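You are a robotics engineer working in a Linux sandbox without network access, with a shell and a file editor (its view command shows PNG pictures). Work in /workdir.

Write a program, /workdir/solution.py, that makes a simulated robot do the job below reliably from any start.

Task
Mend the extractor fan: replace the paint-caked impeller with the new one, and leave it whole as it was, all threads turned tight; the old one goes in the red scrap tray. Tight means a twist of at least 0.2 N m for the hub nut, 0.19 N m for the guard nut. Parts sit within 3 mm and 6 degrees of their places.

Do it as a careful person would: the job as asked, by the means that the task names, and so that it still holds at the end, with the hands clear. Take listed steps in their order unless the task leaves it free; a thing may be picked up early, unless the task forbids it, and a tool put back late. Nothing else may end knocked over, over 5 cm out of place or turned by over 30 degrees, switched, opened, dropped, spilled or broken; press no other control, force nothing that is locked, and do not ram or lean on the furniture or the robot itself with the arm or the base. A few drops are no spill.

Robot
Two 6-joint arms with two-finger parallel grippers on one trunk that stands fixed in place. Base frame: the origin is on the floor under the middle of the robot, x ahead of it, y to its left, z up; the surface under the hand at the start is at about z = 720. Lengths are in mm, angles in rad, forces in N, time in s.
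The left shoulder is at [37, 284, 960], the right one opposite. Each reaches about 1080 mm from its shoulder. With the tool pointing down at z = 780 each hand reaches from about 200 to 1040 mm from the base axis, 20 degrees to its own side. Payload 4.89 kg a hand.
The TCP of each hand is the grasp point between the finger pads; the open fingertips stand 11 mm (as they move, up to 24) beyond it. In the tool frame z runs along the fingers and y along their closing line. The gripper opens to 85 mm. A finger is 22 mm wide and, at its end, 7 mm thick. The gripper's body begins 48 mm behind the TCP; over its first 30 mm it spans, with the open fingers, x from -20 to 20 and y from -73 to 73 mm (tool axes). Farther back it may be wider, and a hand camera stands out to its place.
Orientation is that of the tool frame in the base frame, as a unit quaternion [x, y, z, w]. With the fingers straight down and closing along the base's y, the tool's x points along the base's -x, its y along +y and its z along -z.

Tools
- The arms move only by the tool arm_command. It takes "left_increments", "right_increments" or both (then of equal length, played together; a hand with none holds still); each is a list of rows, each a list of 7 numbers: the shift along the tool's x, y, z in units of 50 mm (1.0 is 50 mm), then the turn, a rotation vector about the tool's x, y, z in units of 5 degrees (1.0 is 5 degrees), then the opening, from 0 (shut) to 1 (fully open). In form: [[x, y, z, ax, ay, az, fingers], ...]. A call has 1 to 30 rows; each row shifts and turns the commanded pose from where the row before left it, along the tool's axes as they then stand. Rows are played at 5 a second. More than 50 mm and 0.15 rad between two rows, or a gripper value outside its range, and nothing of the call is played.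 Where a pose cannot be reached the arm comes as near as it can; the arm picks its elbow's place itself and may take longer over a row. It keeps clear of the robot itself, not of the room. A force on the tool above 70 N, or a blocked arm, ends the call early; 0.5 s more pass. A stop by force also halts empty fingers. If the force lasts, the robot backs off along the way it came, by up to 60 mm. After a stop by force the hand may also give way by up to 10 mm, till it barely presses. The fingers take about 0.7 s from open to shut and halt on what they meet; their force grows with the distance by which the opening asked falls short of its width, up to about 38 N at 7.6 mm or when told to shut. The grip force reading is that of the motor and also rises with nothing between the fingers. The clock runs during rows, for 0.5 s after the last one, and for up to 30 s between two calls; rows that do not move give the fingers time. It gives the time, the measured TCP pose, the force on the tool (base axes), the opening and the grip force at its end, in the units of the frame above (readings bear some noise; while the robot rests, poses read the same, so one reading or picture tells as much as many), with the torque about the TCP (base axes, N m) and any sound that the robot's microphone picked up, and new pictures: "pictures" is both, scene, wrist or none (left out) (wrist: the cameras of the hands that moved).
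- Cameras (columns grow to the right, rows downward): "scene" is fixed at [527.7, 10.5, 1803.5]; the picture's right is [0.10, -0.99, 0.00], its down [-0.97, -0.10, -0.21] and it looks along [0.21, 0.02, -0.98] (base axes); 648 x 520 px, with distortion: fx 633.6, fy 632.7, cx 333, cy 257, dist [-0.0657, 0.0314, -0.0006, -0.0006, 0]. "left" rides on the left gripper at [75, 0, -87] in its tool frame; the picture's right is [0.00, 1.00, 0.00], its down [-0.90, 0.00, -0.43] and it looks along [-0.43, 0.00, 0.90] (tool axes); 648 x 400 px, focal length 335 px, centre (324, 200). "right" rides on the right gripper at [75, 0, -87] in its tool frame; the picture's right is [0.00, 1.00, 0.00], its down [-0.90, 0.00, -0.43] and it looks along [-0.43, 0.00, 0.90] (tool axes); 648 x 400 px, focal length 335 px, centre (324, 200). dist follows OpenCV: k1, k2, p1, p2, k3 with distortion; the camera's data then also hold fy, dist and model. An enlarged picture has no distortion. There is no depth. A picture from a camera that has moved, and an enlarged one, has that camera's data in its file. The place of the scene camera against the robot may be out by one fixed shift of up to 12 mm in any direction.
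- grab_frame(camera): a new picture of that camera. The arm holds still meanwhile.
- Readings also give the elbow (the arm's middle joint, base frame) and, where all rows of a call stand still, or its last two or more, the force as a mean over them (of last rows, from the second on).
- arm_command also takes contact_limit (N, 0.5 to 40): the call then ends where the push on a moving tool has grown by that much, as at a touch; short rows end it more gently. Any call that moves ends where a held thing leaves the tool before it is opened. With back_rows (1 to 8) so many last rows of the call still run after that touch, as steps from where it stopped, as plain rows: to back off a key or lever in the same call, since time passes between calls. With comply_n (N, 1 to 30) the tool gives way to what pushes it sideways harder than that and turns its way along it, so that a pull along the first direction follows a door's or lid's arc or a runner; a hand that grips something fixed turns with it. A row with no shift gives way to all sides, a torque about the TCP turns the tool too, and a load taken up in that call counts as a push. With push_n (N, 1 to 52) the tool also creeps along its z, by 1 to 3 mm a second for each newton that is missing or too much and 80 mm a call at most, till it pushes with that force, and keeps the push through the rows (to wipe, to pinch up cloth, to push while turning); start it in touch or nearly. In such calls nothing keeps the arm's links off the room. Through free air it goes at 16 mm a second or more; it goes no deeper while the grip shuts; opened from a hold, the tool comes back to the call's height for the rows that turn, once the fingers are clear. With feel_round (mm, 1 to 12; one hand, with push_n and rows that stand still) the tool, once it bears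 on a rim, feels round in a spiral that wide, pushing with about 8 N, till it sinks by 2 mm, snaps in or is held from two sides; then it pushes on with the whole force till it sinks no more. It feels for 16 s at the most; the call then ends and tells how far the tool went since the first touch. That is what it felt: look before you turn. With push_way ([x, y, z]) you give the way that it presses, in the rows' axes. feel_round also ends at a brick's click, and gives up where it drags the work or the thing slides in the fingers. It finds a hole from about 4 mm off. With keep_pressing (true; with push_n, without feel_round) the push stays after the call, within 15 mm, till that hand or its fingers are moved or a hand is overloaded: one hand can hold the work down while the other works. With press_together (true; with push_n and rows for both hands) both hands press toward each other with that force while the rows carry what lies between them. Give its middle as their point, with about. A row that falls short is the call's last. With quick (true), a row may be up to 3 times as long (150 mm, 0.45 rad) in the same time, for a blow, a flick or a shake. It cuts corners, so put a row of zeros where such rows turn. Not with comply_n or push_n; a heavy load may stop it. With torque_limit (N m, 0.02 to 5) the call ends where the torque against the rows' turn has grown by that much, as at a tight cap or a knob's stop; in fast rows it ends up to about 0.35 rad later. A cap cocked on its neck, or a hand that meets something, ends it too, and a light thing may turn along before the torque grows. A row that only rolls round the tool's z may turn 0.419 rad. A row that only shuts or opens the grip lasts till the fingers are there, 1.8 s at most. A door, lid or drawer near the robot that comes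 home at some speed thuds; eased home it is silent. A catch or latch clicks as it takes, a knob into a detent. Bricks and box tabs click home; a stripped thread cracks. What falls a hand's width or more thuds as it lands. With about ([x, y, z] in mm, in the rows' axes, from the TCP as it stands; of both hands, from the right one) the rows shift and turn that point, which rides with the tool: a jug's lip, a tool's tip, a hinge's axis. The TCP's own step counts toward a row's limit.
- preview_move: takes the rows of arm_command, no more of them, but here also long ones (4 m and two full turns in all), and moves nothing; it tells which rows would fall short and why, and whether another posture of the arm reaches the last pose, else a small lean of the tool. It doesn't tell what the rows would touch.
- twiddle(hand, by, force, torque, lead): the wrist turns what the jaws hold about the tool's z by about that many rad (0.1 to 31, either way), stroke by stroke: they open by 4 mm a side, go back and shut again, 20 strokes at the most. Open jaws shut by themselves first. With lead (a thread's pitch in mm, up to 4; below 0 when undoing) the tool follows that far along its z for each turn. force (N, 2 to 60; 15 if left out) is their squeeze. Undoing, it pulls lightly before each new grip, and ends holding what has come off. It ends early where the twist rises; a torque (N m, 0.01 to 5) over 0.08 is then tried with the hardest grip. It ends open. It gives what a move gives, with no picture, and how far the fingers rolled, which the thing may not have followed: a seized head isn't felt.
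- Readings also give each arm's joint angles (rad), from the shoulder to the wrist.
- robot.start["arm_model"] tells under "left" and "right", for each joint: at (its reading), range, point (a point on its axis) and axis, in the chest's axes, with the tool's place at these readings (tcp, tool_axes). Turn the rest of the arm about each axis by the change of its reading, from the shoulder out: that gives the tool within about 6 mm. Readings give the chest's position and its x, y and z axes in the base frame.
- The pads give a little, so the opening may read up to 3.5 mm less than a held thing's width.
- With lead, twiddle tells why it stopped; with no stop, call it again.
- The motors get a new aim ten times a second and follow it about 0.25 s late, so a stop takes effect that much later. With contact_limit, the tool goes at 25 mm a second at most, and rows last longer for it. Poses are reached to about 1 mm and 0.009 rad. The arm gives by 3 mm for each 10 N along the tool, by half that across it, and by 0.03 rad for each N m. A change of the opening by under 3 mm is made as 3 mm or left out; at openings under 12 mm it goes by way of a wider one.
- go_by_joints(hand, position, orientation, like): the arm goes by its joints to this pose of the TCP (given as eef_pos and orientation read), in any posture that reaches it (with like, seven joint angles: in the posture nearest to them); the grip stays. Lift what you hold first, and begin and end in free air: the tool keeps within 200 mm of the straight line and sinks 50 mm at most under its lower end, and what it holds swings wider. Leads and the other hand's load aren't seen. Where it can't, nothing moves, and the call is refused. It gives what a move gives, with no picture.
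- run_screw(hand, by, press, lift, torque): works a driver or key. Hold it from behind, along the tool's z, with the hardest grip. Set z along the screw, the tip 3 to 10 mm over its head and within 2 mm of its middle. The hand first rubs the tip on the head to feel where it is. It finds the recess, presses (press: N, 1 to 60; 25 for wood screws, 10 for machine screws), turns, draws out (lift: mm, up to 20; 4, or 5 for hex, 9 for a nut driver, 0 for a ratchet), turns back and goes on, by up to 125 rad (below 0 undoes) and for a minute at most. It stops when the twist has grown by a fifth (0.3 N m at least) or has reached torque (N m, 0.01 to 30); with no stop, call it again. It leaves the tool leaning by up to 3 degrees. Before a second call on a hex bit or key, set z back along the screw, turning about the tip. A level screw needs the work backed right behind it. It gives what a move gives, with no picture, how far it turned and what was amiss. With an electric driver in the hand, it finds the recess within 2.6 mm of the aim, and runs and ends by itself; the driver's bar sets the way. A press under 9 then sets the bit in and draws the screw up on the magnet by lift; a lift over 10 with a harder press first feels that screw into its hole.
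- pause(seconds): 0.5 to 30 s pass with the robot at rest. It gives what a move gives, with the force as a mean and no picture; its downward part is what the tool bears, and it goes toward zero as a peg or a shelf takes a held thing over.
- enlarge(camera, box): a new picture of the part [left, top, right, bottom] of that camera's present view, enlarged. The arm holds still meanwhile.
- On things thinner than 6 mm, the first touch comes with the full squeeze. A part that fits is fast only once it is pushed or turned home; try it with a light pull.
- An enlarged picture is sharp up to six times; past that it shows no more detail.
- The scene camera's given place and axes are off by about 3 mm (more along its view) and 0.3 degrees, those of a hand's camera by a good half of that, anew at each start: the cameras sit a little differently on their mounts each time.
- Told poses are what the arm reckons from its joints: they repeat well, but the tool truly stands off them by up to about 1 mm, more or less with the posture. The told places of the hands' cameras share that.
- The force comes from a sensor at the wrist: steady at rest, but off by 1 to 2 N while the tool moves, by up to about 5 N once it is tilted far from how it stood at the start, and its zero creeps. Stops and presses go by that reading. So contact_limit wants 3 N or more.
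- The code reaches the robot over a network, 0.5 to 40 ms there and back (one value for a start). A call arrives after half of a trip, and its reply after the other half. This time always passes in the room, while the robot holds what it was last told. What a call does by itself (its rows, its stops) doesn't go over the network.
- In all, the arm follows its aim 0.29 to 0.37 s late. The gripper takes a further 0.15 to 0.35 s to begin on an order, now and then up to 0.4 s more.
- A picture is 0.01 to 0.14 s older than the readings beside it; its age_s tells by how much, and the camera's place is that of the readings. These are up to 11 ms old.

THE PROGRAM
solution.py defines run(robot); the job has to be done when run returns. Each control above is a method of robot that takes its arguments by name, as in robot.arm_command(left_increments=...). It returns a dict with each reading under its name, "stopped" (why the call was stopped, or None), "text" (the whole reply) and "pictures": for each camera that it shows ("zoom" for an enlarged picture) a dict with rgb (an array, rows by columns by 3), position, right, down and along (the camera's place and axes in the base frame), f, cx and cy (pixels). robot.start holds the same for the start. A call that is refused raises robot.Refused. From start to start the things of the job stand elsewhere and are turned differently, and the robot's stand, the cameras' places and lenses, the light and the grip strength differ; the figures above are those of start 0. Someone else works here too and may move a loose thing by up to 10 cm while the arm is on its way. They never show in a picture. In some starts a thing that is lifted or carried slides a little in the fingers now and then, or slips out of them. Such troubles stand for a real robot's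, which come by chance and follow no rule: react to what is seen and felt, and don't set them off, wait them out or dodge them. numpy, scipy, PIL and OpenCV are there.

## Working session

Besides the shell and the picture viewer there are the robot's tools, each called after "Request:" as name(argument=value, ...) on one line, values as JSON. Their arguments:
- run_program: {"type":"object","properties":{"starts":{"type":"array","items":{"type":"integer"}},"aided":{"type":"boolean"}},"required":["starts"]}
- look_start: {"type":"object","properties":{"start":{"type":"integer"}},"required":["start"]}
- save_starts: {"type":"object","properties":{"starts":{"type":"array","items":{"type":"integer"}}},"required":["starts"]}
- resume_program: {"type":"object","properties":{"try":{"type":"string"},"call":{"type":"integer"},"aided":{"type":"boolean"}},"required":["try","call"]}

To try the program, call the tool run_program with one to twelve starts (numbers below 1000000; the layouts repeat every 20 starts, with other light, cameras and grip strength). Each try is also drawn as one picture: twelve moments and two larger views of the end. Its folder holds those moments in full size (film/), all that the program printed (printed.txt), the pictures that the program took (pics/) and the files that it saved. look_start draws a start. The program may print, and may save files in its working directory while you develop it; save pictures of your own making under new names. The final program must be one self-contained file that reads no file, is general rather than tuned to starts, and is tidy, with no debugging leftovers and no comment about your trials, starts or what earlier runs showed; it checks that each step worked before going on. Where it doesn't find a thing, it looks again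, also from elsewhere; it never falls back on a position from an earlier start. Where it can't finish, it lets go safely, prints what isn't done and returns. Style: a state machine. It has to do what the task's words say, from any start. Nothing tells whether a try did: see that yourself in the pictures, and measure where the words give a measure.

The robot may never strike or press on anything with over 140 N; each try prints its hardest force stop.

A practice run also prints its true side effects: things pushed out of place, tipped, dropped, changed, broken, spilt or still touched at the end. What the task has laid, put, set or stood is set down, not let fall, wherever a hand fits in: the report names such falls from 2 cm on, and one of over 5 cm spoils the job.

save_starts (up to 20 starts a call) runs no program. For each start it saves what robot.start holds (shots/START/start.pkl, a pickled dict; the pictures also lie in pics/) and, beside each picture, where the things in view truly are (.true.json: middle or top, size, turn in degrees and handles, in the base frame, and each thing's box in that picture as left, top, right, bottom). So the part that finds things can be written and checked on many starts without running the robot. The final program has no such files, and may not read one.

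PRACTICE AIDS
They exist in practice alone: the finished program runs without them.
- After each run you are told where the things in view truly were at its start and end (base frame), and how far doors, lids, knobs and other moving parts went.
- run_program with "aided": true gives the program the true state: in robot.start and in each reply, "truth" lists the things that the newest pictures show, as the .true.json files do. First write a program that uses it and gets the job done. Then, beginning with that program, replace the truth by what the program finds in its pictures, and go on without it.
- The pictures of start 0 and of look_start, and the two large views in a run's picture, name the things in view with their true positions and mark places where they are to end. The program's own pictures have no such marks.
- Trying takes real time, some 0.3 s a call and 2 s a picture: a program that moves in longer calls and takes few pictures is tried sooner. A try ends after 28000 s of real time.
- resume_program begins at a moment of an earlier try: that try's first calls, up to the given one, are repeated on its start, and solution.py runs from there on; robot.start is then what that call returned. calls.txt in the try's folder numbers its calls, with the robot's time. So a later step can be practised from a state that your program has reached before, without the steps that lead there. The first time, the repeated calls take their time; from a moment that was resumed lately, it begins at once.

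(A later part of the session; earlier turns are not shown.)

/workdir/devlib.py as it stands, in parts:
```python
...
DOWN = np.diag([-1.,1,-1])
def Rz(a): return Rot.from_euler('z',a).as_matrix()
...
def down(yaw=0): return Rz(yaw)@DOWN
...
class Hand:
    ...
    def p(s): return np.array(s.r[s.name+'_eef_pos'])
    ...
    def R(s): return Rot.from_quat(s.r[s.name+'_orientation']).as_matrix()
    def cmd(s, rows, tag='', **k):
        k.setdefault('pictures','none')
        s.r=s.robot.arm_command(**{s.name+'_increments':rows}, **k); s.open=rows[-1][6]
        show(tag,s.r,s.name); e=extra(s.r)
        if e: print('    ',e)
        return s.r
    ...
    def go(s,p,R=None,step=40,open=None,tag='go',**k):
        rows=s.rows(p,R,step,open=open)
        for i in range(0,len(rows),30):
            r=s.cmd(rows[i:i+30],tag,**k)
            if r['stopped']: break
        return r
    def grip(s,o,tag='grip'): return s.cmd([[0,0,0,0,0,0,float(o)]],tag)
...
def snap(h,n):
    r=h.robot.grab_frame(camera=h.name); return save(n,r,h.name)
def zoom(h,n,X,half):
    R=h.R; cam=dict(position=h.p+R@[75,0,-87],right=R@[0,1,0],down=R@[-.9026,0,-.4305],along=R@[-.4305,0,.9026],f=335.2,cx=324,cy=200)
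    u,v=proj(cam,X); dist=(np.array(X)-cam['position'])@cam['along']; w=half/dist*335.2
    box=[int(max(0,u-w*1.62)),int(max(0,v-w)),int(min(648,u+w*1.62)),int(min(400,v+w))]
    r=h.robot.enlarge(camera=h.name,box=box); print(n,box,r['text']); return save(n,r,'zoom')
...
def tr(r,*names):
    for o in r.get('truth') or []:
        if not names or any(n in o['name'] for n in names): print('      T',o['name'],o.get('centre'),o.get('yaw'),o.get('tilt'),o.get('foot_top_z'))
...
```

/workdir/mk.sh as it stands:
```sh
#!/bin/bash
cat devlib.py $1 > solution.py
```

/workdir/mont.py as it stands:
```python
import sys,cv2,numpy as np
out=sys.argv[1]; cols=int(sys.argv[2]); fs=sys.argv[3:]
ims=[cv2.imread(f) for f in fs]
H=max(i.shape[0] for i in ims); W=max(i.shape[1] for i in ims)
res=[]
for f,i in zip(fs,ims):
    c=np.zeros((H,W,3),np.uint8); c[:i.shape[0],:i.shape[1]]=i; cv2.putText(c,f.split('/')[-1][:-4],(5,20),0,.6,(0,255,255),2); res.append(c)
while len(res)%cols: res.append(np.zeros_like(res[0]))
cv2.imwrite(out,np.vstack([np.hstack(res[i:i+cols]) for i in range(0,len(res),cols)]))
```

Request:
resume_program(try="010_start4", call=175, aided=true)

```text
start 4: the program ran to its end; ended at 733 s after 16 calls; force stops 0; side effects: fan caked is still touched; fan spinner is still touched; picture: runs/011_start4/film.png
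truly, at the start (base frame, mm): new impeller middle [632.0, 289.0, 740.0], turned -125.0 degrees; fan guard middle [775.0, -145.0, 811.0], turned -90.0 degrees; hub nut middle [775.0, -145.0, 788.0], turned -90.0 degrees; guard nut middle [775.0, -59.0, 813.0], turned -90.0 degrees; guard nut middle [775.0, -231.0, 813.0], turned -90.0 degrees; paint-caked impeller middle [775.0, -148.0, 768.0], turned -90.0 degrees; fan scrap top [853.0, 201.0, 732.0], turned -90.0 degrees; fan housing middle [775.0, -145.0, 770.0], turned -90.0 degrees; extractor fan board middle [775.0, -145.0, 724.0], turned -90.0 degrees
truly, at the end (base frame, mm): new impeller middle [632.0, 289.0, 740.0], turned -125.0 degrees; fan guard middle [775.0, -376.0, 737.0], turned -90.0 degrees; hub nut middle [775.0, -145.0, 788.0], turned 20.0 degrees; guard nut middle [651.0, -85.0, 736.0], turned -91.0 degrees; guard nut middle [650.0, -205.0, 736.0], turned -90.0 degrees; paint-caked impeller middle [772.0, -146.0, 768.0], turned -174.0 degrees; fan scrap top [853.0, 201.0, 732.0], turned -90.0 degrees; fan housing middle [775.0, -145.0, 770.0], turned -90.0 degrees; extractor fan board middle [775.0, -145.0, 724.0], turned -90.0 degrees; leaflet middle [1082.0, -218.0, 853.0], turned -88.0 degrees; red scrap tray middle [853.0, 201.0, 743.0], turned -90.0 degrees
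0, 803.7] rv [ 0.   -0.11  0.11] F [-0.3, 0.4, 0.3] T [-0.07, -0.07, 0.01] gap 25.5 gf 41.2 j6 0.188 stop 
      T hub nut [775.0, -145.0, 788.0] 68.0 0 [780.0, 796.0]
      T paint-caked impeller [773.0, -147.0, 768.0] -141.0 0 [756.0, 780.0]
tighten t=722.1/144 p [775.3, -145.0, 803.7] rv [ 0.   -0.11 -6.07] F [-0.4, 0.2, -0.2] T [-0.01, -0.11, 0.02] gap 25.5 gf 41.4 j6 0.297 stop 
      T hub nut [775.0, -145.0, 788.0] 61.0 0 [780.0, 796.0]
      T paint-caked impeller [773.0, -147.0, 768.0] -147.0 0 [756.0, 780.0]
tighten t=723.6/146 p [775.3, -145.1, 803.7] rv [  0.    -0.11 -12.17] F [-0.3, 0.1, -0.1] T [-0.06, -0.09, 0.02] gap 25.5 gf 40.6 j6 0.405 stop 
      T hub nut [775.0, -145.0, 788.0] 55.0 0 [780.0, 796.0]
      T paint-caked impeller [773.0, -147.0, 768.0] -152.0 0 [756.0, 780.0]
tighten t=725.1/149 p [775.3, -145.1, 803.7] rv [  0.    -0.12 -17.83] F [-0.6, 0.3, -0.1] T [-0.06, -0.07, 0.04] gap 25.5 gf 40.9 j6 0.504 stop 
      T hub nut [775.0, -145.0, 788.0] 50.0 0 [780.0, 796.0]
      T paint-caked impeller [772.0, -147.0, 768.0] -156.0 0 [756.0, 780.0]
tighten t=726.6/152 p [775.3, -145.1, 803.7] rv [  0.     0.   -24.01] F [-0.5, 0.2, -0.3] T [-0.01, -0.08, 0.03] gap 25.5 gf 41.0 j6 0.611 stop 
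      T hub nut [775.0, -145.0, 788.0] 44.0 0 [780.0, 796.0]
      T paint-caked impeller [772.0, -147.0, 768.0] -162.0 0 [756.0, 780.0]
tighten t=728.1/154 p [775.3, -145.2, 803.7] rv [  0.     0.   -30.02] F [-0.3, 0.5, -0.1] T [0.04, -0.04, 0.01] gap 25.5 gf 41.1 j6 0.716 stop 
      T hub nut [775.0, -145.0, 788.0] 38.0 0 [780.0, 796.0]
      T paint-caked impeller [772.0, -146.0, 768.0] -166.0 0 [756.0, 780.0]
tighten t=729.6/156 p [775.3, -145.2, 803.7] rv [  0.     0.   -35.75] F [-0.1, 0.2, -0.3] T [-0.05, -0.05, 0.03] gap 25.5 gf 40.9 j6 0.817 stop 
      T hub nut [775.0, -145.0, 788.0] 32.0 0 [780.0, 796.0]
      T paint-caked impeller [772.0, -146.0, 768.0] -169.0 0 [756.0, 780.0]
tighten t=731.1/159 p [775.2, -145.2, 803.7] rv [  0.     0.   -42.09] F [-0.8, 0.0, 0.2] T [-0.02, -0.12, 0.01] gap 25.5 gf 41.0 j6 0.925 stop 
      T hub nut [775.0, -145.0, 788.0] 25.0 0 [780.0, 796.0]
      T paint-caked impeller [772.0, -146.0, 768.0] -172.0 0 [756.0, 780.0]
tighten t=732.6/161 p [775.2, -145.2, 803.7] rv [  0.    0.  -47.9] F [-0.4, -0.1, 0.1] T [-0.03, -0.09, 0.01] gap 25.5 gf 40.9 j6 1.028 stop 
      T hub nut [775.0, -145.0, 788.0] 20.0 0 [780.0, 796.0]
      T paint-caked impeller [772.0, -146.0, 768.0] -174.0 0 [756.0, 780.0]
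```

```bash
cd /workdir; cat > e9.py <<'EOF'
def run(robot):
    h=Hand(robot,'right'); h.open=0
    h.grip(.45); h.go(np.array([775,-145,808.5]),down(1.5)); h.grip(0)
    h.cmd([[0,0,0,0,0,4,0]]*4,'tighten',torque_limit=.15); tr(h.r,'hub nut','caked')
    for i in range(22):
        h.cmd([[0,0,0,0,0,.6,0]]*2+[[0]*7]*2,'tighten'); tr(h.r,'hub nut')
        if abs(h.r['right_wrist_torque'][2])>.9 or h.r['stopped']: break
    tr(h.r,'caked')
EOF
./mk.sh e9.py
```

```text
(no output)
```

Request:
resume_program(try="011_start4", call=191, aided=true)

```text
start 4: the program ran to its end; ended at 774 s after 26 calls; force stops 0; side effects: fan spinner is still touched; picture: runs/012_start4/film.png
truly, at the start (base frame, mm): new impeller middle [632.0, 289.0, 740.0], turned -125.0 degrees; fan guard middle [775.0, -145.0, 811.0], turned -90.0 degrees; hub nut middle [775.0, -145.0, 788.0], turned -90.0 degrees; guard nut middle [775.0, -59.0, 813.0], turned -90.0 degrees; guard nut middle [775.0, -231.0, 813.0], turned -90.0 degrees; paint-caked impeller middle [775.0, -148.0, 768.0], turned -90.0 degrees; fan scrap top [853.0, 201.0, 732.0], turned -90.0 degrees; fan housing middle [775.0, -145.0, 770.0], turned -90.0 degrees; extractor fan board middle [775.0, -145.0, 724.0], turned -90.0 degrees
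truly, at the end (base frame, mm): new impeller middle [632.0, 289.0, 740.0], turned -125.0 degrees; fan guard middle [775.0, -376.0, 737.0], turned -90.0 degrees; hub nut middle [775.0, -145.0, 788.0], turned -118.0 degrees; guard nut middle [651.0, -85.0, 736.0], turned -91.0 degrees; guard nut middle [650.0, -205.0, 736.0], turned -90.0 degrees; paint-caked impeller middle [772.0, -146.0, 768.0], turned -174.0 degrees; fan scrap top [853.0, 201.0, 732.0], turned -90.0 degrees; fan housing middle [775.0, -145.0, 770.0], turned -90.0 degrees; extractor fan board middle [775.0, -145.0, 724.0], turned -90.0 degrees; leaflet middle [1082.0, -218.0, 853.0], turned -88.0 degrees; red scrap tray middle [853.0, 201.0, 743.0], turned -90.0 degrees
4 -59.49] F [-1.7, -0.5, 1.4] T [0.01, 0.16, 0.43] gap 27.6 gf 41.1 j6 1.23 stop 
      T hub nut [775.0, -145.0, 788.0] -116.0 0 [780.0, 796.0]
tighten t=758.8/77 p [774.8, -145.0, 808.8] rv [  0.    -0.24 -65.66] F [1.3, 0.3, -0.2] T [-0.07, 0.03, 0.44] gap 27.9 gf 41.4 j6 1.339 stop 
      T hub nut [775.0, -145.0, 788.0] -116.0 0 [780.0, 796.0]
tighten t=760.3/79 p [774.8, -145.0, 808.8] rv [ -0.12  -0.12 -71.86] F [1.2, 0.5, 0.1] T [-0.07, 0.09, 0.28] gap 27.9 gf 40.6 j6 1.449 stop 
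      T hub nut [775.0, -145.0, 788.0] -116.0 0 [780.0, 796.0]
tighten t=761.8/81 p [774.9, -144.9, 808.8] rv [ -0.12  -0.12 -77.91] F [-0.4, 0.2, -0.1] T [0.04, -0.3, 0.15] gap 27.6 gf 40.8 j6 1.553 stop 
      T hub nut [775.0, -145.0, 788.0] -116.0 0 [780.0, 796.0]
tighten t=763.3/83 p [774.9, -144.9, 808.6] rv [ -0.13  -0.13 -84.32] F [-0.6, 0.0, -0.1] T [0.09, -0.33, 0.01] gap 27.3 gf 40.9 j6 1.665 stop 
      T hub nut [775.0, -145.0, 788.0] -116.0 0 [780.0, 796.0]
tighten t=764.8/85 p [774.9, -144.8, 808.7] rv [ -0.13  -0.13 -90.65] F [-1.6, -0.1, 0.8] T [0.04, -0.17, -0.1] gap 26.4 gf 40.4 j6 1.775 stop 
      T hub nut [775.0, -145.0, 788.0] -116.0 0 [780.0, 796.0]
tighten t=766.3/88 p [774.9, -144.7, 808.7] rv [ -0.13  -0.26 -95.27] F [0.6, 0.4, -0.1] T [0.11, 0.29, 0.46] gap 26.1 gf 41.0 j6 1.857 stop 
      T hub nut [775.0, -145.0, 788.0] -117.0 0 [780.0, 796.0]
tighten t=767.8/90 p [775.0, -144.5, 808.6] rv [  -0.13   -0.13 -101.45] F [-0.9, 0.3, 0.2] T [-0.17, -0.3, 0.54] gap 26.7 gf 41.0 j6 1.965 stop 
      T hub nut [775.0, -145.0, 788.0] -117.0 0 [780.0, 796.0]
tighten t=769.4/92 p [775.0, -144.5, 808.6] rv [   0.27   -0.27 -107.57] F [-1.6, 0.0, -0.1] T [-0.11, 0.0, 0.52] gap 27.6 gf 40.7 j6 2.07 stop 
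      T hub nut [775.0, -145.0, 788.0] -118.0 0 [780.0, 796.0]
tighten t=770.9/94 p [775.1, -144.4, 808.6] rv [   0.27   -0.14 -113.57] F [-1.9, -0.3, 1.3] T [0.01, 0.07, 0.46] gap 27.9 gf 40.7 j6 2.176 stop 
      T hub nut [775.0, -145.0, 788.0] -118.0 0 [780.0, 796.0]
tighten t=772.4/96 p [775.4, -144.2, 808.7] rv [   0.14   -0.   -119.74] F [-1.5, -0.1, 1.1] T [0.04, 0.08, 0.31] gap 27.9 gf 41.3 j6 2.283 stop 
      T hub nut [775.0, -145.0, 788.0] -118.0 0 [780.0, 796.0]
tighten t=773.9/99 p [775.3, -144.5, 808.7] rv [   0.28   -0.14 -125.9 ] F [1.5, 0.3, -0.3] T [0.09, 0.16, 0.14] gap 27.6 gf 40.6 j6 2.389 stop 
      T hub nut [775.0, -145.0, 788.0] -118.0 0 [780.0, 796.0]
      T paint-caked impeller [772.0, -146.0, 768.0] -174.0 0 [756.0, 780.0]
```

```bash
cd /workdir; cut -c1-200 runs/012_start4/printed.txt | head -22
```

```text
grip t=733.9/44 p [775.1, -144.9, 803.8] rv [  0.    0.  -47.9] F [-0.6, 0.2, -0.1] T [-0.02, -0.1, 0.0] gap 38.7 gf 0.1 j6 1.028 stop 
go t=738.0/47 p [775.1, -144.9, 809.3] rv [-0.13 -0.13 85.7 ] F [-0.3, 0.0, -0.7] T [0.02, -0.05, -0.02] gap 38.7 gf 0.0 j6 -1.304 stop 
grip t=739.3/48 p [774.9, -144.8, 809.4] rv [-0.13 -0.13 85.7 ] F [-1.4, 0.3, -0.5] T [0.02, -0.05, -0.01] gap 26.1 gf 40.5 j6 -1.306 stop 
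tighten t=740.8/51 p [775.3, -145.1, 809.1] rv [-0.23 -0.11  5.84] F [-0.1, -0.3, -0.6] T [0.01, -0.03, 0.07] gap 26.1 gf 40.9 j6 0.089 stop 
      T hub nut [775.0, -145.0, 788.0] -61.0 0 [780.0, 796.0]
      T paint-caked impeller [772.0, -146.0, 768.0] -174.0 0 [756.0, 780.0]
tighten t=742.3/52 p [775.3, -145.1, 809.1] rv [-0.23  0.   -0.23] F [-0.8, 0.1, -0.2] T [-0.03, -0.11, 0.05] gap 26.1 gf 40.9 j6 0.195 stop 
      T hub nut [775.0, -145.0, 788.0] -67.0 0 [780.0, 796.0]
tighten t=743.8/54 p [775.3, -145.2, 809.1] rv [-0.23  0.   -6.07] F [-0.3, 0.2, -0.5] T [-0.11, -0.07, 0.09] gap 26.1 gf 40.2 j6 0.298 stop 
      T hub nut [775.0, -145.0, 788.0] -73.0 0 [780.0, 796.0]
tighten t=745.3/56 p [775.3, -145.2, 809.1] rv [ -0.23   0.   -11.93] F [-0.9, 1.2, -0.3] T [-0.05, -0.24, 0.2] gap 26.1 gf 40.8 j6 0.4 stop 
      T hub nut [775.0, -145.0, 788.0] -79.0 0 [780.0, 796.0]
tighten t=746.8/59 p [775.3, -145.2, 809.1] rv [ -0.23  -0.12 -17.95] F [0.6, -0.6, -0.5] T [0.01, -0.23, 0.25] gap 26.1 gf 40.8 j6 0.504 stop 
      T hub nut [775.0, -145.0, 788.0] -84.0 0 [780.0, 796.0]
tighten t=748.3/62 p [775.3, -145.3, 809.1] rv [ -0.12  -0.12 -23.65] F [0.5, 0.2, -0.6] T [0.07, -0.28, 0.27] gap 26.1 gf 40.7 j6 0.606 stop 
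      T hub nut [775.0, -145.0, 788.0] -90.0 0 [780.0, 796.0]
tighten t=749.8/64 p [775.3, -145.3, 809.1] rv [ -0.23   0.   -29.66] F [-1.2, 0.0, 0.4] T [0.04, -0.21, 0.35] gap 26.1 gf 41.1 j6 0.71 stop 
      T hub nut [775.0, -145.0, 788.0] -96.0 0 [780.0, 796.0]
tighten t=751.3/67 p [775.2, -145.3, 809.1] rv [ -0.23  -0.12 -35.64] F [-2.6, -0.9, 1.2] T [0.07, -0.05, 0.39] gap 26.1 gf 40.5 j6 0.813 stop 
      T hub nut [775.0, -145.0, 788.0] -101.0 0 [780.0, 796.0]
tighten t=752.8/69 p [775.2, -145.3, 809.1] rv [ -0.35  -0.35 -41.33] F [1.3, -2.2, -0.6] T [-0.21, 0.21, 0.56] gap 26.1 gf 40.9 j6 0.915 stop 
      T hub nut [775.0, -145.0, 788.0] -107.0 0 [780.0, 796.0]
```

```bash
cd /workdir; grep -i -h "sound\|crack\|click\|thud" runs/*/printed.txt | head; tail -1 runs/012_start4/calls.txt; cat > e9.py <<'EOF'
def run(robot):
    C=np.array([775.,-145,0])
    h=Hand(robot,'right'); h.open=0
    h.grip(.45); h.go(h.p+70*Z)
    P=np.array([775,-376.,0])
    h.go(P+880*Z,down(),open=.6); h.go(P+775*Z); h.go(P+759.5*Z,down(),step=4); h.grip(0)
    h.go(P+870*Z); h.go(C+870*Z,down()); h.go(C+[1,0,850],down(np.radians(.5)),step=5); tr(h.r,'fan guard'); snap(h,'a1')
    h.go(C+[1,0,828],step=1.5,contact_limit=5); tr(h.r,'fan guard')
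    h.grip(.6); tr(h.r,'fan guard'); h.go(C+870*Z,down())
    for P,N,ph in [(np.array([651,-85.,0]),C+[0,86,0],0),(np.array([650,-205.,0]),C+[0,-86,0],0)][:1]:
        h.go(P+870*Z,down(),open=.45); h.go(P+775*Z); h.go(P+758*Z,down(),step=4); h.grip(0)
        h.go(P+870*Z); h.go(N+870*Z,down(np.radians(160)));h.go(N+[0,0,850],down(np.radians(160)),step=5); tr(h.r,'guard nut')
        h.go(N+[0,0,835],step=1,contact_limit=4); tr(h.r,'guard nut')
        for k in range(7):
            h.cmd([[0,0,0,0,0,4.5,0]]*2,'turn',push_n=5); tr(h.r,'guard nut')
            h.cmd([[0,0,-4/50,0,0,0,0],[0]*7],'pull'); h.cmd([[0,0,4/50,0,0,0,0]],'unpull')
        h.cmd([[0,0,-1.5/50,0,0,0,0]],'relax')
        h.grip(.45); tr(h.r,'guard nut')
        for k in range(8):
            n=14;a=4.5
            h.cmd([[0,0,0,0,0,0,.45]]+[[0,0,0,0,0,-a,.45]]*n,'back'); h.grip(0)
            r=h.cmd([[0,0,1.0*22.5/360/50,0,0,a,0]]*n,'turn',torque_limit=0.12); tr(h.r,'guard nut')
            if r['stopped']: break
        for i in range(12):
            h.cmd([[0,0,0,0,0,.5,0]]*2+[[0]*7]*2,'tighten'); tr(h.r,'guard nut')
            if abs(h.r['right_wrist_torque'][2])>.5 or h.r['stopped']: break
EOF
./mk.sh e9.py
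```

```text
217 773.9 s arm_command
```

Request:
resume_program(try="012_start4", call=217, aided=true)

```text
start 4: the program ran to its end; ended at 901 s after 71 calls; force stops 0; side effects: fan guard is still touched; fan nut0 is still touched; picture: runs/013_start4/film.png
truly, at the start (base frame, mm): new impeller middle [632.0, 289.0, 740.0], turned -125.0 degrees; fan guard middle [775.0, -145.0, 811.0], turned -90.0 degrees; hub nut middle [775.0, -145.0, 788.0], turned -90.0 degrees; guard nut middle [775.0, -59.0, 813.0], turned -90.0 degrees; guard nut middle [775.0, -231.0, 813.0], turned -90.0 degrees; paint-caked impeller middle [775.0, -148.0, 768.0], turned -90.0 degrees; fan scrap top [853.0, 201.0, 732.0], turned -90.0 degrees; fan housing middle [775.0, -145.0, 770.0], turned -90.0 degrees; extractor fan board middle [775.0, -145.0, 724.0], turned -90.0 degrees
truly, at the end (base frame, mm): new impeller middle [632.0, 289.0, 739.0], turned -125.0 degrees; fan guard middle [778.0, -150.0, 817.0], turned -91.0 degrees; hub nut middle [777.0, -150.0, 789.0], turned -119.0 degrees; guard nut middle [779.0, -65.0, 816.0], turned -26.0 degrees; guard nut middle [650.0, -205.0, 736.0], turned -90.0 degrees; paint-caked impeller middle [774.0, -151.0, 769.0], turned -175.0 degrees; fan scrap top [853.0, 201.0, 732.0], turned -90.0 degrees; fan housing middle [777.0, -150.0, 771.0], turned -91.0 degrees; extractor fan board middle [775.0, -145.0, 724.0], turned -90.0 degrees; red scrap tray middle [853.0, 201.0, 743.0], turned -90.0 degrees; leaflet middle [1082.0, -218.0, 853.0], turned -88.0 degrees
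205.0, 736.0] -90.0 0 [728.0, 744.0]
tighten t=888.5/159 p [775.2, -59.1, 832.1] rv [   0.16   -0.16 -154.93] F [0.2, 1.3, 0.3] T [-0.1, -0.06, 0.2] gap 26.1 gf 40.9 j6 3.004 stop 
      T guard nut [775.0, -59.0, 814.0] -22.0 0 [806.0, 822.0]
      T guard nut [650.0, -205.0, 736.0] -90.0 0 [728.0, 744.0]
tighten t=890.0/161 p [775.2, -59.2, 832.0] rv [  -0.      0.32 -157.99] F [-0.7, 3.8, 0.7] T [0.02, -0.03, 0.2] gap 26.1 gf 41.7 j6 3.056 stop 
      T guard nut [775.0, -59.0, 814.0] -25.0 0 [806.0, 822.0]
      T guard nut [650.0, -205.0, 736.0] -90.0 0 [728.0, 744.0]
tighten t=891.5/163 p [775.3, -59.4, 831.9] rv [  -0.      0.81 -158.32] F [-2.2, 7.6, 0.3] T [-0.17, -0.04, 0.13] gap 26.1 gf 40.9 j6 3.058 stop 
      T guard nut [776.0, -59.0, 814.0] -25.0 0 [806.0, 822.0]
      T guard nut [650.0, -205.0, 736.0] -90.0 0 [728.0, 744.0]
tighten t=893.0/165 p [775.3, -59.6, 831.9] rv [  -0.16    1.29 -158.54] F [-3.6, 11.7, 0.5] T [0.01, -0.02, 0.18] gap 26.1 gf 40.9 j6 3.06 stop 
      T guard nut [776.0, -59.0, 814.0] -25.0 0 [806.0, 822.0]
      T guard nut [650.0, -205.0, 736.0] -90.0 0 [728.0, 744.0]
tighten t=894.5/167 p [775.5, -60.1, 831.8] rv [  -0.      1.45 -158.68] F [-1.4, 17.6, 0.5] T [-0.17, -0.02, 0.12] gap 26.1 gf 40.8 j6 3.061 stop 
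      T guard nut [776.0, -60.0, 814.0] -25.0 0 [806.0, 822.0]
      T guard nut [650.0, -205.0, 736.0] -90.0 0 [728.0, 744.0]
tighten t=896.0/169 p [776.2, -60.6, 832.0] rv [  -0.      1.94 -158.9 ] F [-0.3, 18.8, 0.4] T [-0.22, 0.04, 0.08] gap 26.1 gf 41.2 j6 3.063 stop 
      T guard nut [776.0, -60.0, 814.0] -25.0 0 [806.0, 822.0]
      T guard nut [650.0, -205.0, 736.0] -90.0 0 [728.0, 744.0]
tighten t=897.5/171 p [776.8, -61.6, 832.9] rv [  -0.      2.1  -159.12] F [-1.3, 20.4, 0.7] T [-0.29, -0.02, -0.03] gap 26.1 gf 41.0 j6 3.065 stop 
      T guard nut [777.0, -61.0, 815.0] -26.0 0 [807.0, 823.0]
      T guard nut [650.0, -205.0, 736.0] -90.0 0 [728.0, 744.0]
tighten t=899.0/173 p [778.1, -64.2, 833.2] rv [  -0.49    2.59 -159.25] F [0.1, 20.8, 0.8] T [-0.28, -0.04, 0.03] gap 26.1 gf 41.3 j6 3.063 stop 
      T guard nut [778.0, -64.0, 815.0] -26.0 0 [807.0, 824.0]
      T guard nut [650.0, -205.0, 736.0] -90.0 0 [728.0, 744.0]
tighten t=900.5/175 p [778.7, -65.3, 833.9] rv [  -0.32    2.92 -159.47] F [0.3, 22.2, 2.2] T [-0.43, -0.05, 0.06] gap 26.1 gf 40.8 j6 3.063 stop 
      T guard nut [779.0, -65.0, 816.0] -26.0 1 [808.0, 824.0]
      T guard nut [650.0, -205.0, 736.0] -90.0 0 [728.0, 744.0]
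```

```bash
cd /workdir; grep -v "T guard nut \[650.0, -205\|^back\|^grip\|^unpull" runs/013_start4/printed.txt | cut -c1-150  | head -62
```

```text
go t=776.3/52 p [775.3, -144.6, 879.4] rv [   0.28   -0.14 -126.51] F [-0.1, -0.2, 0.0] T [0.03, -0.03, -0.03] gap 38.4 gf 0.0 j6 2.398 stop 
go t=780.2/54 p [775.9, -376.1, 880.4] rv [0.23 0.   0.  ] F [0.2, 0.3, -0.1] T [-0.04, 0.03, 0.01] gap 51.6 gf 0.1 j6 -0.127 stop 
go t=781.5/55 p [774.7, -376.7, 774.5] rv [0.23 0.11 0.34] F [-0.2, 0.3, 0.1] T [-0.04, -0.05, 0.02] gap 51.6 gf 0.0 j6 -0.136 stop 
go t=783.0/55 p [775.3, -375.8, 759.5] rv [-0.34 -0.11 -0.11] F [-0.3, 0.2, 0.4] T [-0.02, -0.07, 0.0] gap 51.6 gf 0.1 j6 -0.122 stop 
go t=786.5/58 p [774.9, -375.5, 869.3] rv [-0.34 -0.11 -0.11] F [-0.2, 0.0, -1.4] T [-0.01, -0.05, -0.01] gap 39.9 gf 40.5 j6 -0.122 stop 
go t=789.3/60 p [775.4, -145.9, 870.6] rv [-0.11  0.   -0.23] F [-0.2, -0.1, -0.6] T [0.03, -0.08, -0.01] gap 39.9 gf 40.9 j6 0.194 stop 
go t=791.9/62 p [775.3, -144.3, 850.5] rv [-0.11  0.11  0.8 ] F [-0.3, -0.1, -0.1] T [0.0, -0.07, 0.01] gap 39.9 gf 40.7 j6 0.178 stop 
      T fan guard [775.0, -145.0, 828.0] -89.0 0 [818.0, 838.0]
go t=794.5/65 p [775.8, -144.3, 842.3] rv [-0.57  0.23  0.69] F [0.1, 0.4, 1.1] T [-0.19, -0.07, 0.01] gap 39.9 gf 40.8 j6 0.183 stop stopped in row 1
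      T fan guard [776.0, -145.0, 820.0] -89.0 0 [810.0, 830.0]
      T fan guard [777.0, -145.0, 816.0] -90.0 4 [799.0, 833.0]
go t=796.6/66 p [774.4, -145.9, 869.9] rv [0.23 0.11 0.23] F [-0.3, 0.3, -0.3] T [-0.03, -0.05, -0.01] gap 50.7 gf 0.1 j6 0.187 stop 
go t=798.1/67 p [651.6, -83.5, 869.8] rv [-0.34 -0.46 -0.34] F [0.3, -0.2, 0.1] T [0.05, 0.04, -0.02] gap 38.7 gf 0.1 j6 0.328 stop 
go t=799.5/68 p [651.0, -85.2, 775.0] rv [-0.34 -0.23 -0.34] F [0.2, 0.0, 0.5] T [0.0, 0.0, 0.0] gap 38.7 gf 0.0 j6 0.325 stop 
go t=801.1/69 p [651.2, -85.3, 757.8] rv [0.23 0.   0.23] F [-0.2, 0.0, 0.5] T [0.0, -0.04, 0.01] gap 38.7 gf 0.1 j6 0.312 stop 
go t=803.9/71 p [650.2, -84.4, 870.0] rv [0.23 0.   0.23] F [0.0, -0.4, -0.1] T [0.07, 0.0, 0.0] gap 26.1 gf 40.6 j6 0.314 stop 
go t=808.6/75 p [775.3, -58.7, 869.6] rv [  0.49   0.16 159.96] F [-0.5, -0.1, -0.3] T [-0.01, -0.09, -0.02] gap 26.1 gf 40.8 j6 -2.492 stop 
go t=810.1/76 p [774.3, -59.7, 850.3] rv [ -0.49   0.32 159.96] F [-0.2, 0.1, 0.4] T [-0.01, -0.04, 0.01] gap 26.1 gf 40.9 j6 -2.489 stop 
      T guard nut [775.0, -60.0, 829.0] 69.0 0 [820.0, 837.0]
go t=812.9/79 p [774.8, -58.8, 840.6] rv [ -0.49   0.32 159.96] F [-0.1, 0.3, 0.5] T [0.02, 0.0, 0.01] gap 26.1 gf 40.6 j6 -2.489 stop stopped in row 
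      T guard nut [775.0, -59.0, 819.0] 69.0 0 [811.0, 827.0]
turn t=814.0/80 p [774.9, -58.7, 840.5] rv [ -0.27   0.41 114.65] F [-0.9, 0.2, 6.3] T [-0.1, 0.2, 0.03] gap 26.1 gf 40.9 j6 -1.7 stop 
      T guard nut [775.0, -59.0, 819.0] 23.0 0 [811.0, 827.0]
pull t=815.1/81 p [774.9, -58.7, 840.5] rv [ -0.27   0.41 115.  ] F [0.0, 0.3, -1.9] T [0.01, -0.06, -0.01] gap 26.1 gf 40.8 j6 -1.705 stop 
turn t=817.2/84 p [775.0, -58.7, 840.3] rv [-0.24  0.   70.21] F [-0.4, -0.8, 5.6] T [0.02, 0.31, 0.03] gap 26.1 gf 41.0 j6 -0.923 stop 
      T guard nut [775.0, -59.0, 819.0] -21.0 0 [811.0, 827.0]
pull t=818.3/85 p [775.1, -58.7, 840.3] rv [-0.24  0.12 70.05] F [0.2, -0.2, -2.2] T [0.08, 0.01, -0.02] gap 26.1 gf 40.9 j6 -0.923 stop 
turn t=820.3/88 p [775.1, -58.8, 840.2] rv [-0.12 -0.12 25.18] F [-1.7, -0.5, 5.5] T [-0.06, 0.06, 0.04] gap 26.1 gf 40.7 j6 -0.14 stop 
      T guard nut [775.0, -59.0, 819.0] -66.0 0 [811.0, 827.0]
pull t=821.4/89 p [775.1, -58.8, 840.2] rv [-0.12 -0.12 25.07] F [0.1, 0.4, -2.0] T [-0.03, -0.01, 0.04] gap 26.1 gf 41.3 j6 -0.138 stop 
turn t=823.5/92 p [775.2, -58.9, 840.1] rv [ -0.23  -0.12 -19.7 ] F [-1.5, -0.7, 3.4] T [0.0, 0.02, 0.03] gap 26.1 gf 40.7 j6 0.644 stop 
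      T guard nut [775.0, -59.0, 818.0] -111.0 0 [810.0, 826.0]
pull t=824.6/93 p [775.2, -58.9, 840.1] rv [ -0.23  -0.12 -19.81] F [-0.1, 0.2, -2.0] T [0.0, -0.02, 0.03] gap 26.1 gf 41.2 j6 0.646 stop 
turn t=826.6/96 p [775.3, -59.0, 839.8] rv [ -0.24  -0.24 -64.99] F [-1.2, -0.4, 3.5] T [0.01, 0.07, 0.04] gap 26.1 gf 41.3 j6 1.436 stop 
      T guard nut [775.0, -59.0, 818.0] -156.0 0 [810.0, 826.0]
pull t=827.7/97 p [775.3, -59.0, 839.9] rv [ -0.24  -0.24 -65.25] F [0.2, 0.1, -2.3] T [0.0, 0.03, 0.04] gap 26.1 gf 40.5 j6 1.438 stop 
turn t=829.8/99 p [775.1, -59.1, 839.7] rv [  -0.     -0.27 -109.95] F [-0.3, -0.4, 3.7] T [-0.05, 0.2, 0.01] gap 26.1 gf 41.3 j6 2.218 stop 
      T guard nut [775.0, -59.0, 818.0] 159.0 0 [810.0, 826.0]
pull t=830.9/100 p [775.1, -59.1, 839.7] rv [  -0.     -0.   -109.95] F [0.6, 0.2, -4.6] T [0.03, 0.03, -0.02] gap 26.1 gf 40.9 j6 2.22 stop 
turn t=833.2/104 p [775.0, -59.0, 839.6] rv [   0.32   -0.16 -154.93] F [-1.8, -1.0, 5.4] T [0.27, 0.15, 0.02] gap 26.1 gf 40.4 j6 3.004 stop 
      T guard nut [775.0, -59.0, 818.0] 114.0 0 [810.0, 826.0]
pull t=834.3/105 p [775.0, -59.1, 839.6] rv [   0.32   -0.16 -155.04] F [0.0, 0.0, -1.9] T [0.03, -0.01, -0.01] gap 26.1 gf 40.7 j6 3.005 stop 
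relax t=836.1/107 p [775.0, -59.1, 839.6] rv [   0.32   -0.16 -155.04] F [-0.4, -0.1, 2.8] T [0.02, 0.01, -0.01] gap 26.1 gf 40.8 j6 3.005 stop 
      T guard nut [776.0, -59.0, 818.0] 114.0 0 [810.0, 826.0]
turn t=846.1/115 p [775.4, -59.0, 837.7] rv [  -0.     -0.   -154.93] F [0.0, 1.1, 0.3] T [0.13, 0.07, 0.02] gap 26.1 gf 41.2 j6 3.002 stop 
      T guard nut [775.0, -59.0, 817.0] 159.0 0 [809.0, 825.0]
turn t=855.0/124 p [775.7, -58.9, 836.5] rv [  -0.     -0.   -155.04] F [0.1, 0.2, 2.8] T [-0.04, -0.01, 0.01] gap 26.1 gf 41.2 j6 3.005 stop 
      T guard nut [775.0, -59.0, 816.0] -157.0 0 [808.0, 824.0]
turn t=864.1/132 p [775.1, -59.3, 834.6] rv [   0.32    0.16 -154.82] F [0.5, 0.6, 0.2] T [0.01, 0.11, 0.03] gap 26.1 gf 40.7 j6 3.0 stop 
      T guard nut [775.0, -59.0, 815.0] -112.0 0 [807.0, 823.0]
turn t=873.6/141 p [775.6, -59.0, 833.7] rv [  -0.     -0.   -155.18] F [0.4, -0.5, 3.1] T [0.06, 0.0, 0.03] gap 26.1 gf 40.9 j6 3.007 stop 
      T guard nut [775.0, -59.0, 815.0] -67.0 0 [807.0, 823.0]
turn t=882.5/151 p [775.3, -59.1, 832.1] rv [   0.15   -0.   -137.04] F [-0.1, 0.9, 0.5] T [-0.09, -0.13, -0.18] gap 26.1 gf 41.1 j6 2.69 stop stopped
      T guard nut [775.0, -59.0, 814.0] -4.0 0 [806.0, 822.0]
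tighten t=884.0/153 p [775.3, -59.1, 832.1] rv [   0.15   -0.   -140.12] F [0.1, -0.4, 0.5] T [0.04, 0.05, 0.08] gap 26.1 gf 41.0 j6 2.745 stop 
      T guard nut [775.0, -59.0, 814.0] -8.0 0 [806.0, 822.0]
tighten t=885.5/155 p [775.3, -59.1, 832.1] rv [   0.15   -0.   -145.09] F [-0.5, -0.3, 1.0] T [0.14, 0.05, 0.08] gap 26.1 gf 41.2 j6 2.833 stop 
      T guard nut [775.0, -59.0, 814.0] -12.0 0 [806.0, 822.0]
tighten t=887.0/157 p [775.2, -59.1, 832.1] rv [   0.16   -0.   -150.34] F [0.0, 0.1, 0.7] T [0.02, 0.07, 0.15] gap 26.1 gf 40.9 j6 2.922 stop 
      T guard nut [775.0, -59.0, 814.0] -18.0 0 [806.0, 822.0]
tighten t=888.5/159 p [775.2, -59.1, 832.1] rv [   0.16   -0.16 -154.93] F [0.2, 1.3, 0.3] T [-0.1, -0.06, 0.2] gap 26.1 gf 40.9 j6 3.004 stop 
      T guard nut [775.0, -59.0, 814.0] -22.0 0 [806.0, 822.0]
```

```bash
cd /workdir; cat > e9.py <<'EOF'
def run(robot):
    C=np.array([775.,-145,0])
    h=Hand(robot,'right'); h.open=0
    h.grip(.45); h.go(h.p+70*Z)
    P=np.array([775,-376.,0])
    h.go(P+880*Z,down(),open=.6); h.go(P+775*Z); h.go(P+759.5*Z,down(),step=4); h.grip(0)
    h.go(P+870*Z); h.go(C+870*Z,down()); h.go(C+[0,0,852],down(),step=5); tr(h.r,'fan guard'); snap(h,'a1')
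    zoom(h,'a2',C+[0,86,815],22); zoom(h,'a3',C+[0,-86,815],22)
    def st(d,tag):
        r=robot.arm_command(right_increments=[[-d[0]/50,d[1]/50,-d[2]/50,0,0,-d[3]/5,0]],pictures='none'); h.r=r
        print(tag,d,h.p,np.round(np.degrees(Rot.from_matrix(h.R@DOWN.T).as_rotvec()),2),r['right_joint angles'])
    for ax in (0,1,3):
        s=.4 if ax<3 else .2
        for k in [1,1,1,-1,-1,-1,-1,1,0,-5,5]:
            d=[0,0,0,0]; d[ax]=k*s; st(d,'s')
    for k in [-3,-3,3,3,-3,0]: st([0,0,k,0],'z')
EOF
./mk.sh e9.py
```

```text
(no output)
```

Request:
resume_program(try="012_start4", call=217, aided=true)

```text
start 4: the program ran to its end; ended at 827 s after 51 calls; force stops 0; side effects: fan guard is still touched; picture: runs/014_start4/film.png
truly, at the start (base frame, mm): new impeller middle [632.0, 289.0, 740.0], turned -125.0 degrees; fan guard middle [775.0, -145.0, 811.0], turned -90.0 degrees; hub nut middle [775.0, -145.0, 788.0], turned -90.0 degrees; guard nut middle [775.0, -59.0, 813.0], turned -90.0 degrees; guard nut middle [775.0, -231.0, 813.0], turned -90.0 degrees; paint-caked impeller middle [775.0, -148.0, 768.0], turned -90.0 degrees; fan scrap top [853.0, 201.0, 732.0], turned -90.0 degrees; fan housing middle [775.0, -145.0, 770.0], turned -90.0 degrees; extractor fan board middle [775.0, -145.0, 724.0], turned -90.0 degrees
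truly, at the end (base frame, mm): new impeller middle [632.0, 289.0, 740.0], turned -125.0 degrees; fan guard middle [775.0, -145.0, 827.0], turned -89.0 degrees; hub nut middle [775.0, -145.0, 788.0], turned -118.0 degrees; guard nut middle [651.0, -85.0, 736.0], turned -91.0 degrees; guard nut middle [650.0, -205.0, 736.0], turned -90.0 degrees; paint-caked impeller middle [772.0, -146.0, 768.0], turned -174.0 degrees; fan scrap top [853.0, 201.0, 732.0], turned -90.0 degrees; fan housing middle [775.0, -145.0, 770.0], turned -90.0 degrees; extractor fan board middle [775.0, -145.0, 724.0], turned -90.0 degrees; leaflet middle [1082.0, -218.0, 853.0], turned -88.0 degrees; red scrap tray middle [853.0, 201.0, 743.0], turned -90.0 degrees
, 0, 0] [ 774.4 -143.9  852.2] [0.46 0.23 0.34] [0.19, 0.782, 0.0, 1.227, 2.007, 1.564, 0.185]
s [0, -0.4, 0, 0] [ 774.4 -143.9  852.2] [0.46 0.23 0.34] [0.19, 0.782, 0.0, 1.227, 2.007, 1.564, 0.185]
s [0, -0.4, 0, 0] [ 775. -145.  853.] [0.46 0.23 0.34] [0.188, 0.782, 0.0, 1.227, 2.005, 1.564, 0.183]
s [0, 0.4, 0, 0] [ 774.9 -144.9  852.7] [0.46 0.23 0.34] [0.188, 0.782, 0.0, 1.227, 2.007, 1.564, 0.183]
s [0, 0.0, 0, 0] [ 775.  -144.9  852.7] [0.46 0.23 0.34] [0.188, 0.782, 0.0, 1.227, 2.007, 1.564, 0.183]
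s [0, -2.0, 0, 0] [ 774.3 -146.3  852.6] [0.46 0.23 0.34] [0.188, 0.78, 0.0, 1.232, 2.009, 1.564, 0.182]
s [0, 2.0, 0, 0] [ 774.8 -144.7  852.2] [0.46 0.23 0.34] [0.19, 0.784, 0.0, 1.227, 2.007, 1.564, 0.183]
s [0, 0, 0, 0.2] [ 774.9 -144.8  852.3] [0.46 0.23 0.34] [0.188, 0.784, 0.0, 1.227, 2.007, 1.564, 0.183]
s [0, 0, 0, 0.2] [ 774.9 -144.8  852.3] [0.46 0.23 0.34] [0.188, 0.784, 0.0, 1.227, 2.007, 1.564, 0.183]
s [0, 0, 0, 0.2] [ 774.9 -144.9  852.8] [0.46 0.23 0.8 ] [0.188, 0.782, 0.0, 1.227, 2.005, 1.564, 0.175]
s [0, 0, 0, -0.2] [ 774.9 -144.9  852.8] [0.46 0.23 0.8 ] [0.188, 0.782, 0.0, 1.227, 2.005, 1.564, 0.175]
s [0, 0, 0, -0.2] [ 774.9 -144.9  852.5] [0.46 0.23 0.34] [0.188, 0.782, 0.0, 1.227, 2.007, 1.564, 0.183]
s [0, 0, 0, -0.2] [ 774.9 -144.9  852.5] [0.46 0.23 0.34] [0.188, 0.782, 0.0, 1.227, 2.007, 1.564, 0.183]
s [0, 0, 0, -0.2] [ 774.9 -144.9  852.5] [0.46 0.23 0.34] [0.188, 0.782, 0.0, 1.227, 2.007, 1.564, 0.183]
s [0, 0, 0, 0.2] [ 774.9 -144.9  852.5] [0.46 0.23 0.34] [0.188, 0.782, 0.0, 1.227, 2.007, 1.564, 0.183]
s [0, 0, 0, 0.0] [ 774.9 -144.9  852.5] [0.46 0.23 0.34] [0.188, 0.782, 0.0, 1.227, 2.007, 1.564, 0.183]
s [0, 0, 0, -1.0] [ 775.  -144.7  852.4] [ 0.46  0.23 -0.69] [0.188, 0.784, 0.0, 1.227, 2.007, 1.564, 0.201]
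s [0, 0, 0, 1.0] [ 775.  -144.7  852.7] [0.34 0.23 0.34] [0.188, 0.782, 0.0, 1.227, 2.005, 1.564, 0.183]
z [0, 0, -3, 0] [ 774.9 -144.7  849.6] [0.34 0.34 0.34] [0.188, 0.785, 0.0, 1.229, 2.012, 1.564, 0.183]
z [0, 0, -3, 0] [ 775.  -144.7  846.8] [0.34 0.23 0.34] [0.19, 0.789, 0.0, 1.23, 2.018, 1.564, 0.183]
z [0, 0, 3, 0] [ 774.8 -144.9  849.3] [0.34 0.34 0.34] [0.19, 0.785, 0.0, 1.229, 2.012, 1.564, 0.183]
z [0, 0, 3, 0] [ 774.8 -144.8  852.2] [0.34 0.23 0.34] [0.19, 0.784, 0.0, 1.227, 2.007, 1.564, 0.183]
z [0, 0, -3, 0] [ 774.9 -144.7  849.3] [0.34 0.34 0.34] [0.19, 0.785, 0.0, 1.229, 2.012, 1.564, 0.183]
z [0, 0, 0, 0] [ 774.8 -144.6  849.3] [0.34 0.34 0.34] [0.19, 0.785, 0.0, 1.229, 2.012, 1.564, 0.183]
```

```bash
cd /workdir; grep "^s \|^z " runs/014_start4/printed.txt | head -12; cd runs/014_start4;  python3 ../../mont.py ../../my/a.png 3 a1.png a2.png a3.png
```

```text
s [0.4, 0, 0, 0] [ 775.1 -144.6  852.7] [0.46 0.23 0.34] [0.19, 0.784, 0.0, 1.225, 2.005, 1.564, 0.183]
s [0.4, 0, 0, 0] [ 775.1 -144.6  852.7] [0.46 0.23 0.34] [0.19, 0.784, 0.0, 1.225, 2.005, 1.564, 0.183]
s [0.4, 0, 0, 0] [ 776.2 -144.2  852.3] [0.46 0.23 0.34] [0.19, 0.785, 0.0, 1.222, 2.004, 1.564, 0.185]
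s [-0.4, 0, 0, 0] [ 776.2 -144.3  852.4] [0.46 0.23 0.34] [0.19, 0.785, 0.0, 1.222, 2.004, 1.564, 0.185]
s [-0.4, 0, 0, 0] [ 775.2 -144.7  852.3] [0.46 0.23 0.34] [0.19, 0.784, 0.0, 1.225, 2.007, 1.564, 0.183]
s [-0.4, 0, 0, 0] [ 775.2 -144.6  852.2] [0.46 0.23 0.34] [0.19, 0.784, 0.0, 1.225, 2.007, 1.564, 0.183]
s [-0.4, 0, 0, 0] [ 774.4 -144.8  852.4] [0.46 0.23 0.34] [0.19, 0.782, 0.0, 1.229, 2.007, 1.564, 0.183]
s [0.4, 0, 0, 0] [ 774.5 -144.7  852.3] [0.46 0.23 0.34] [0.19, 0.782, 0.0, 1.229, 2.007, 1.564, 0.183]
s [0.0, 0, 0, 0] [ 774.5 -144.7  852.3] [0.46 0.23 0.34] [0.19, 0.782, 0.0, 1.229, 2.007, 1.564, 0.183]
s [-2.0, 0, 0, 0] [ 772.6 -144.5  852.9] [0.46 0.23 0.34] [0.19, 0.778, 0.0, 1.236, 2.011, 1.564, 0.185]
s [2.0, 0, 0, 0] [ 774.8 -145.1  852.7] [0.46 0.23 0.34] [0.188, 0.782, 0.0, 1.227, 2.007, 1.564, 0.183]
s [0, 0.4, 0, 0] [ 774.4 -143.9  852.2] [0.46 0.23 0.34] [0.19, 0.782, 0.0, 1.227, 2.007, 1.564, 0.185]
```

View /workdir/my/a.png

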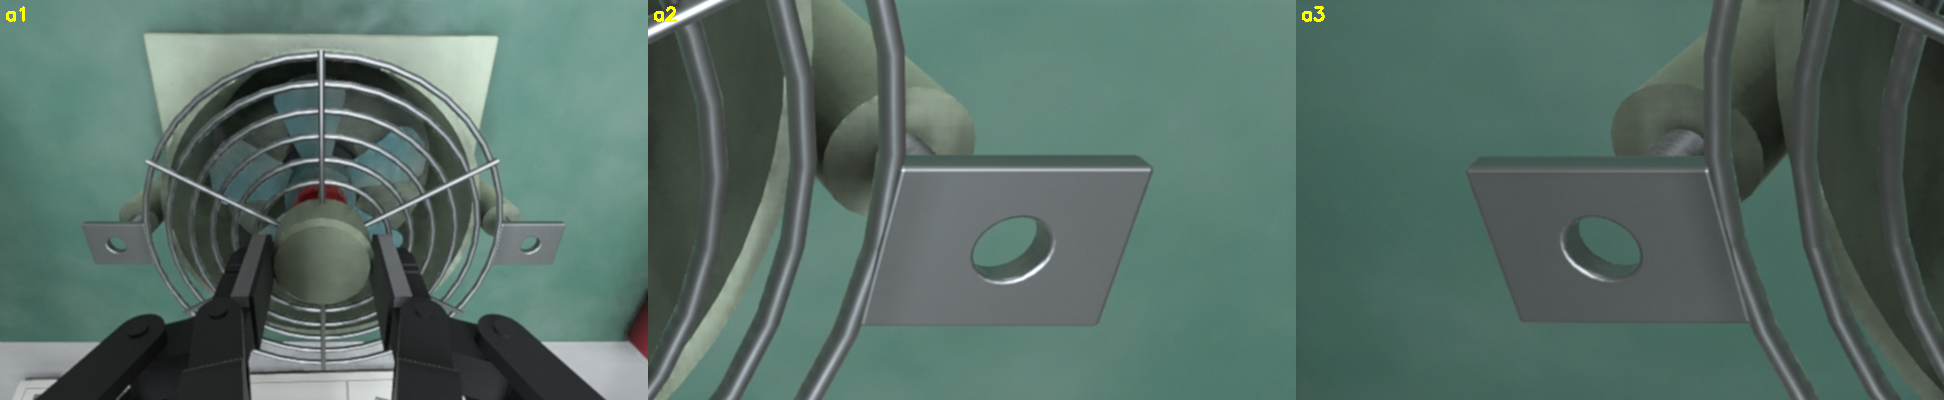

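```bash
cd /workdir; sed -n 217,232p runs/014_start4/calls.txt; cat >> devlib.py <<'EOF'
def place(h,p,R):
    for i in range(3):
        rows=h.rows(np.array(p)+3*Z,R@Rz(np.radians(-1.5)))+[[0,0,3/50,0,0,.3,h.open]]
        h.r=h.robot.arm_command(**{h.name+'_increments':rows},pictures='none')
        e=np.linalg.norm(h.p-p); a=np.degrees(Rot.from_matrix(h.R.T@R).magnitude())
        if e<.35 and a<.17: break
    return i,round(e,2),round(a,2)
EOF
cat > e9.py <<'EOF'
def run(robot):
    C=np.array([775.,-145,0])
    h=Hand(robot,'right'); h.open=0
    print(place(h,C+850*Z,down())); snap(h,'a1'); zoom(h,'a2',C+[0,86,820],15); zoom(h,'a3',C+[0,-86,820],15)
    def trial(dx,dy,a,feel=False):
        s=place(h,C+[dx,dy,847],down(np.radians(a))); p0=h.p
        h.r=robot.arm_command(right_increments=[[0,0,2.5/50,0,0,0,0]]*7,contact_limit=5,pictures='none')
        print('trial',dx,dy,a,s,p0-C,'->',h.p-C,h.r['right_contact_force'],h.r['right_wrist_torque'])
        if feel:
            h.cmd([[0]*7]*5,'feel',push_n=8,feel_round=3); tr(h.r,'fan guard','housing')
        h.r=robot.arm_command(right_increments=h.rows([*h.p[:2],850],step=6),pictures='none')
    for d in [0,.8,-.8,1.4,-1.4,2,-2]: trial(d,0,0)
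    for d in [.8,-.8,1.4,-1.4,2,-2]: trial(0,d,0)
    for a in [.6,-.6,1,-1]: trial(0,0,a)
    trial(2,1.5,0.3,True); trial(-2,1.5,-0.6,True); trial(0,0,1.3,True)
    snap(h,'b1'); tr(h.r,'fan guard','housing')
EOF
./mk.sh e9.py
```

```text
217 773.9 s arm_command
218 775.2 s arm_command
219 776.3 s arm_command
220 780.2 s arm_command
221 781.5 s arm_command
222 783.0 s arm_command
223 785.2 s arm_command
224 786.5 s arm_command
225 789.3 s arm_command
226 791.7 s arm_command
227 791.7 s grab_frame
228 791.8 s enlarge
229 791.8 s enlarge
230 792.8 s arm_command
231 793.7 s arm_command
232 794.6 s arm_command
```

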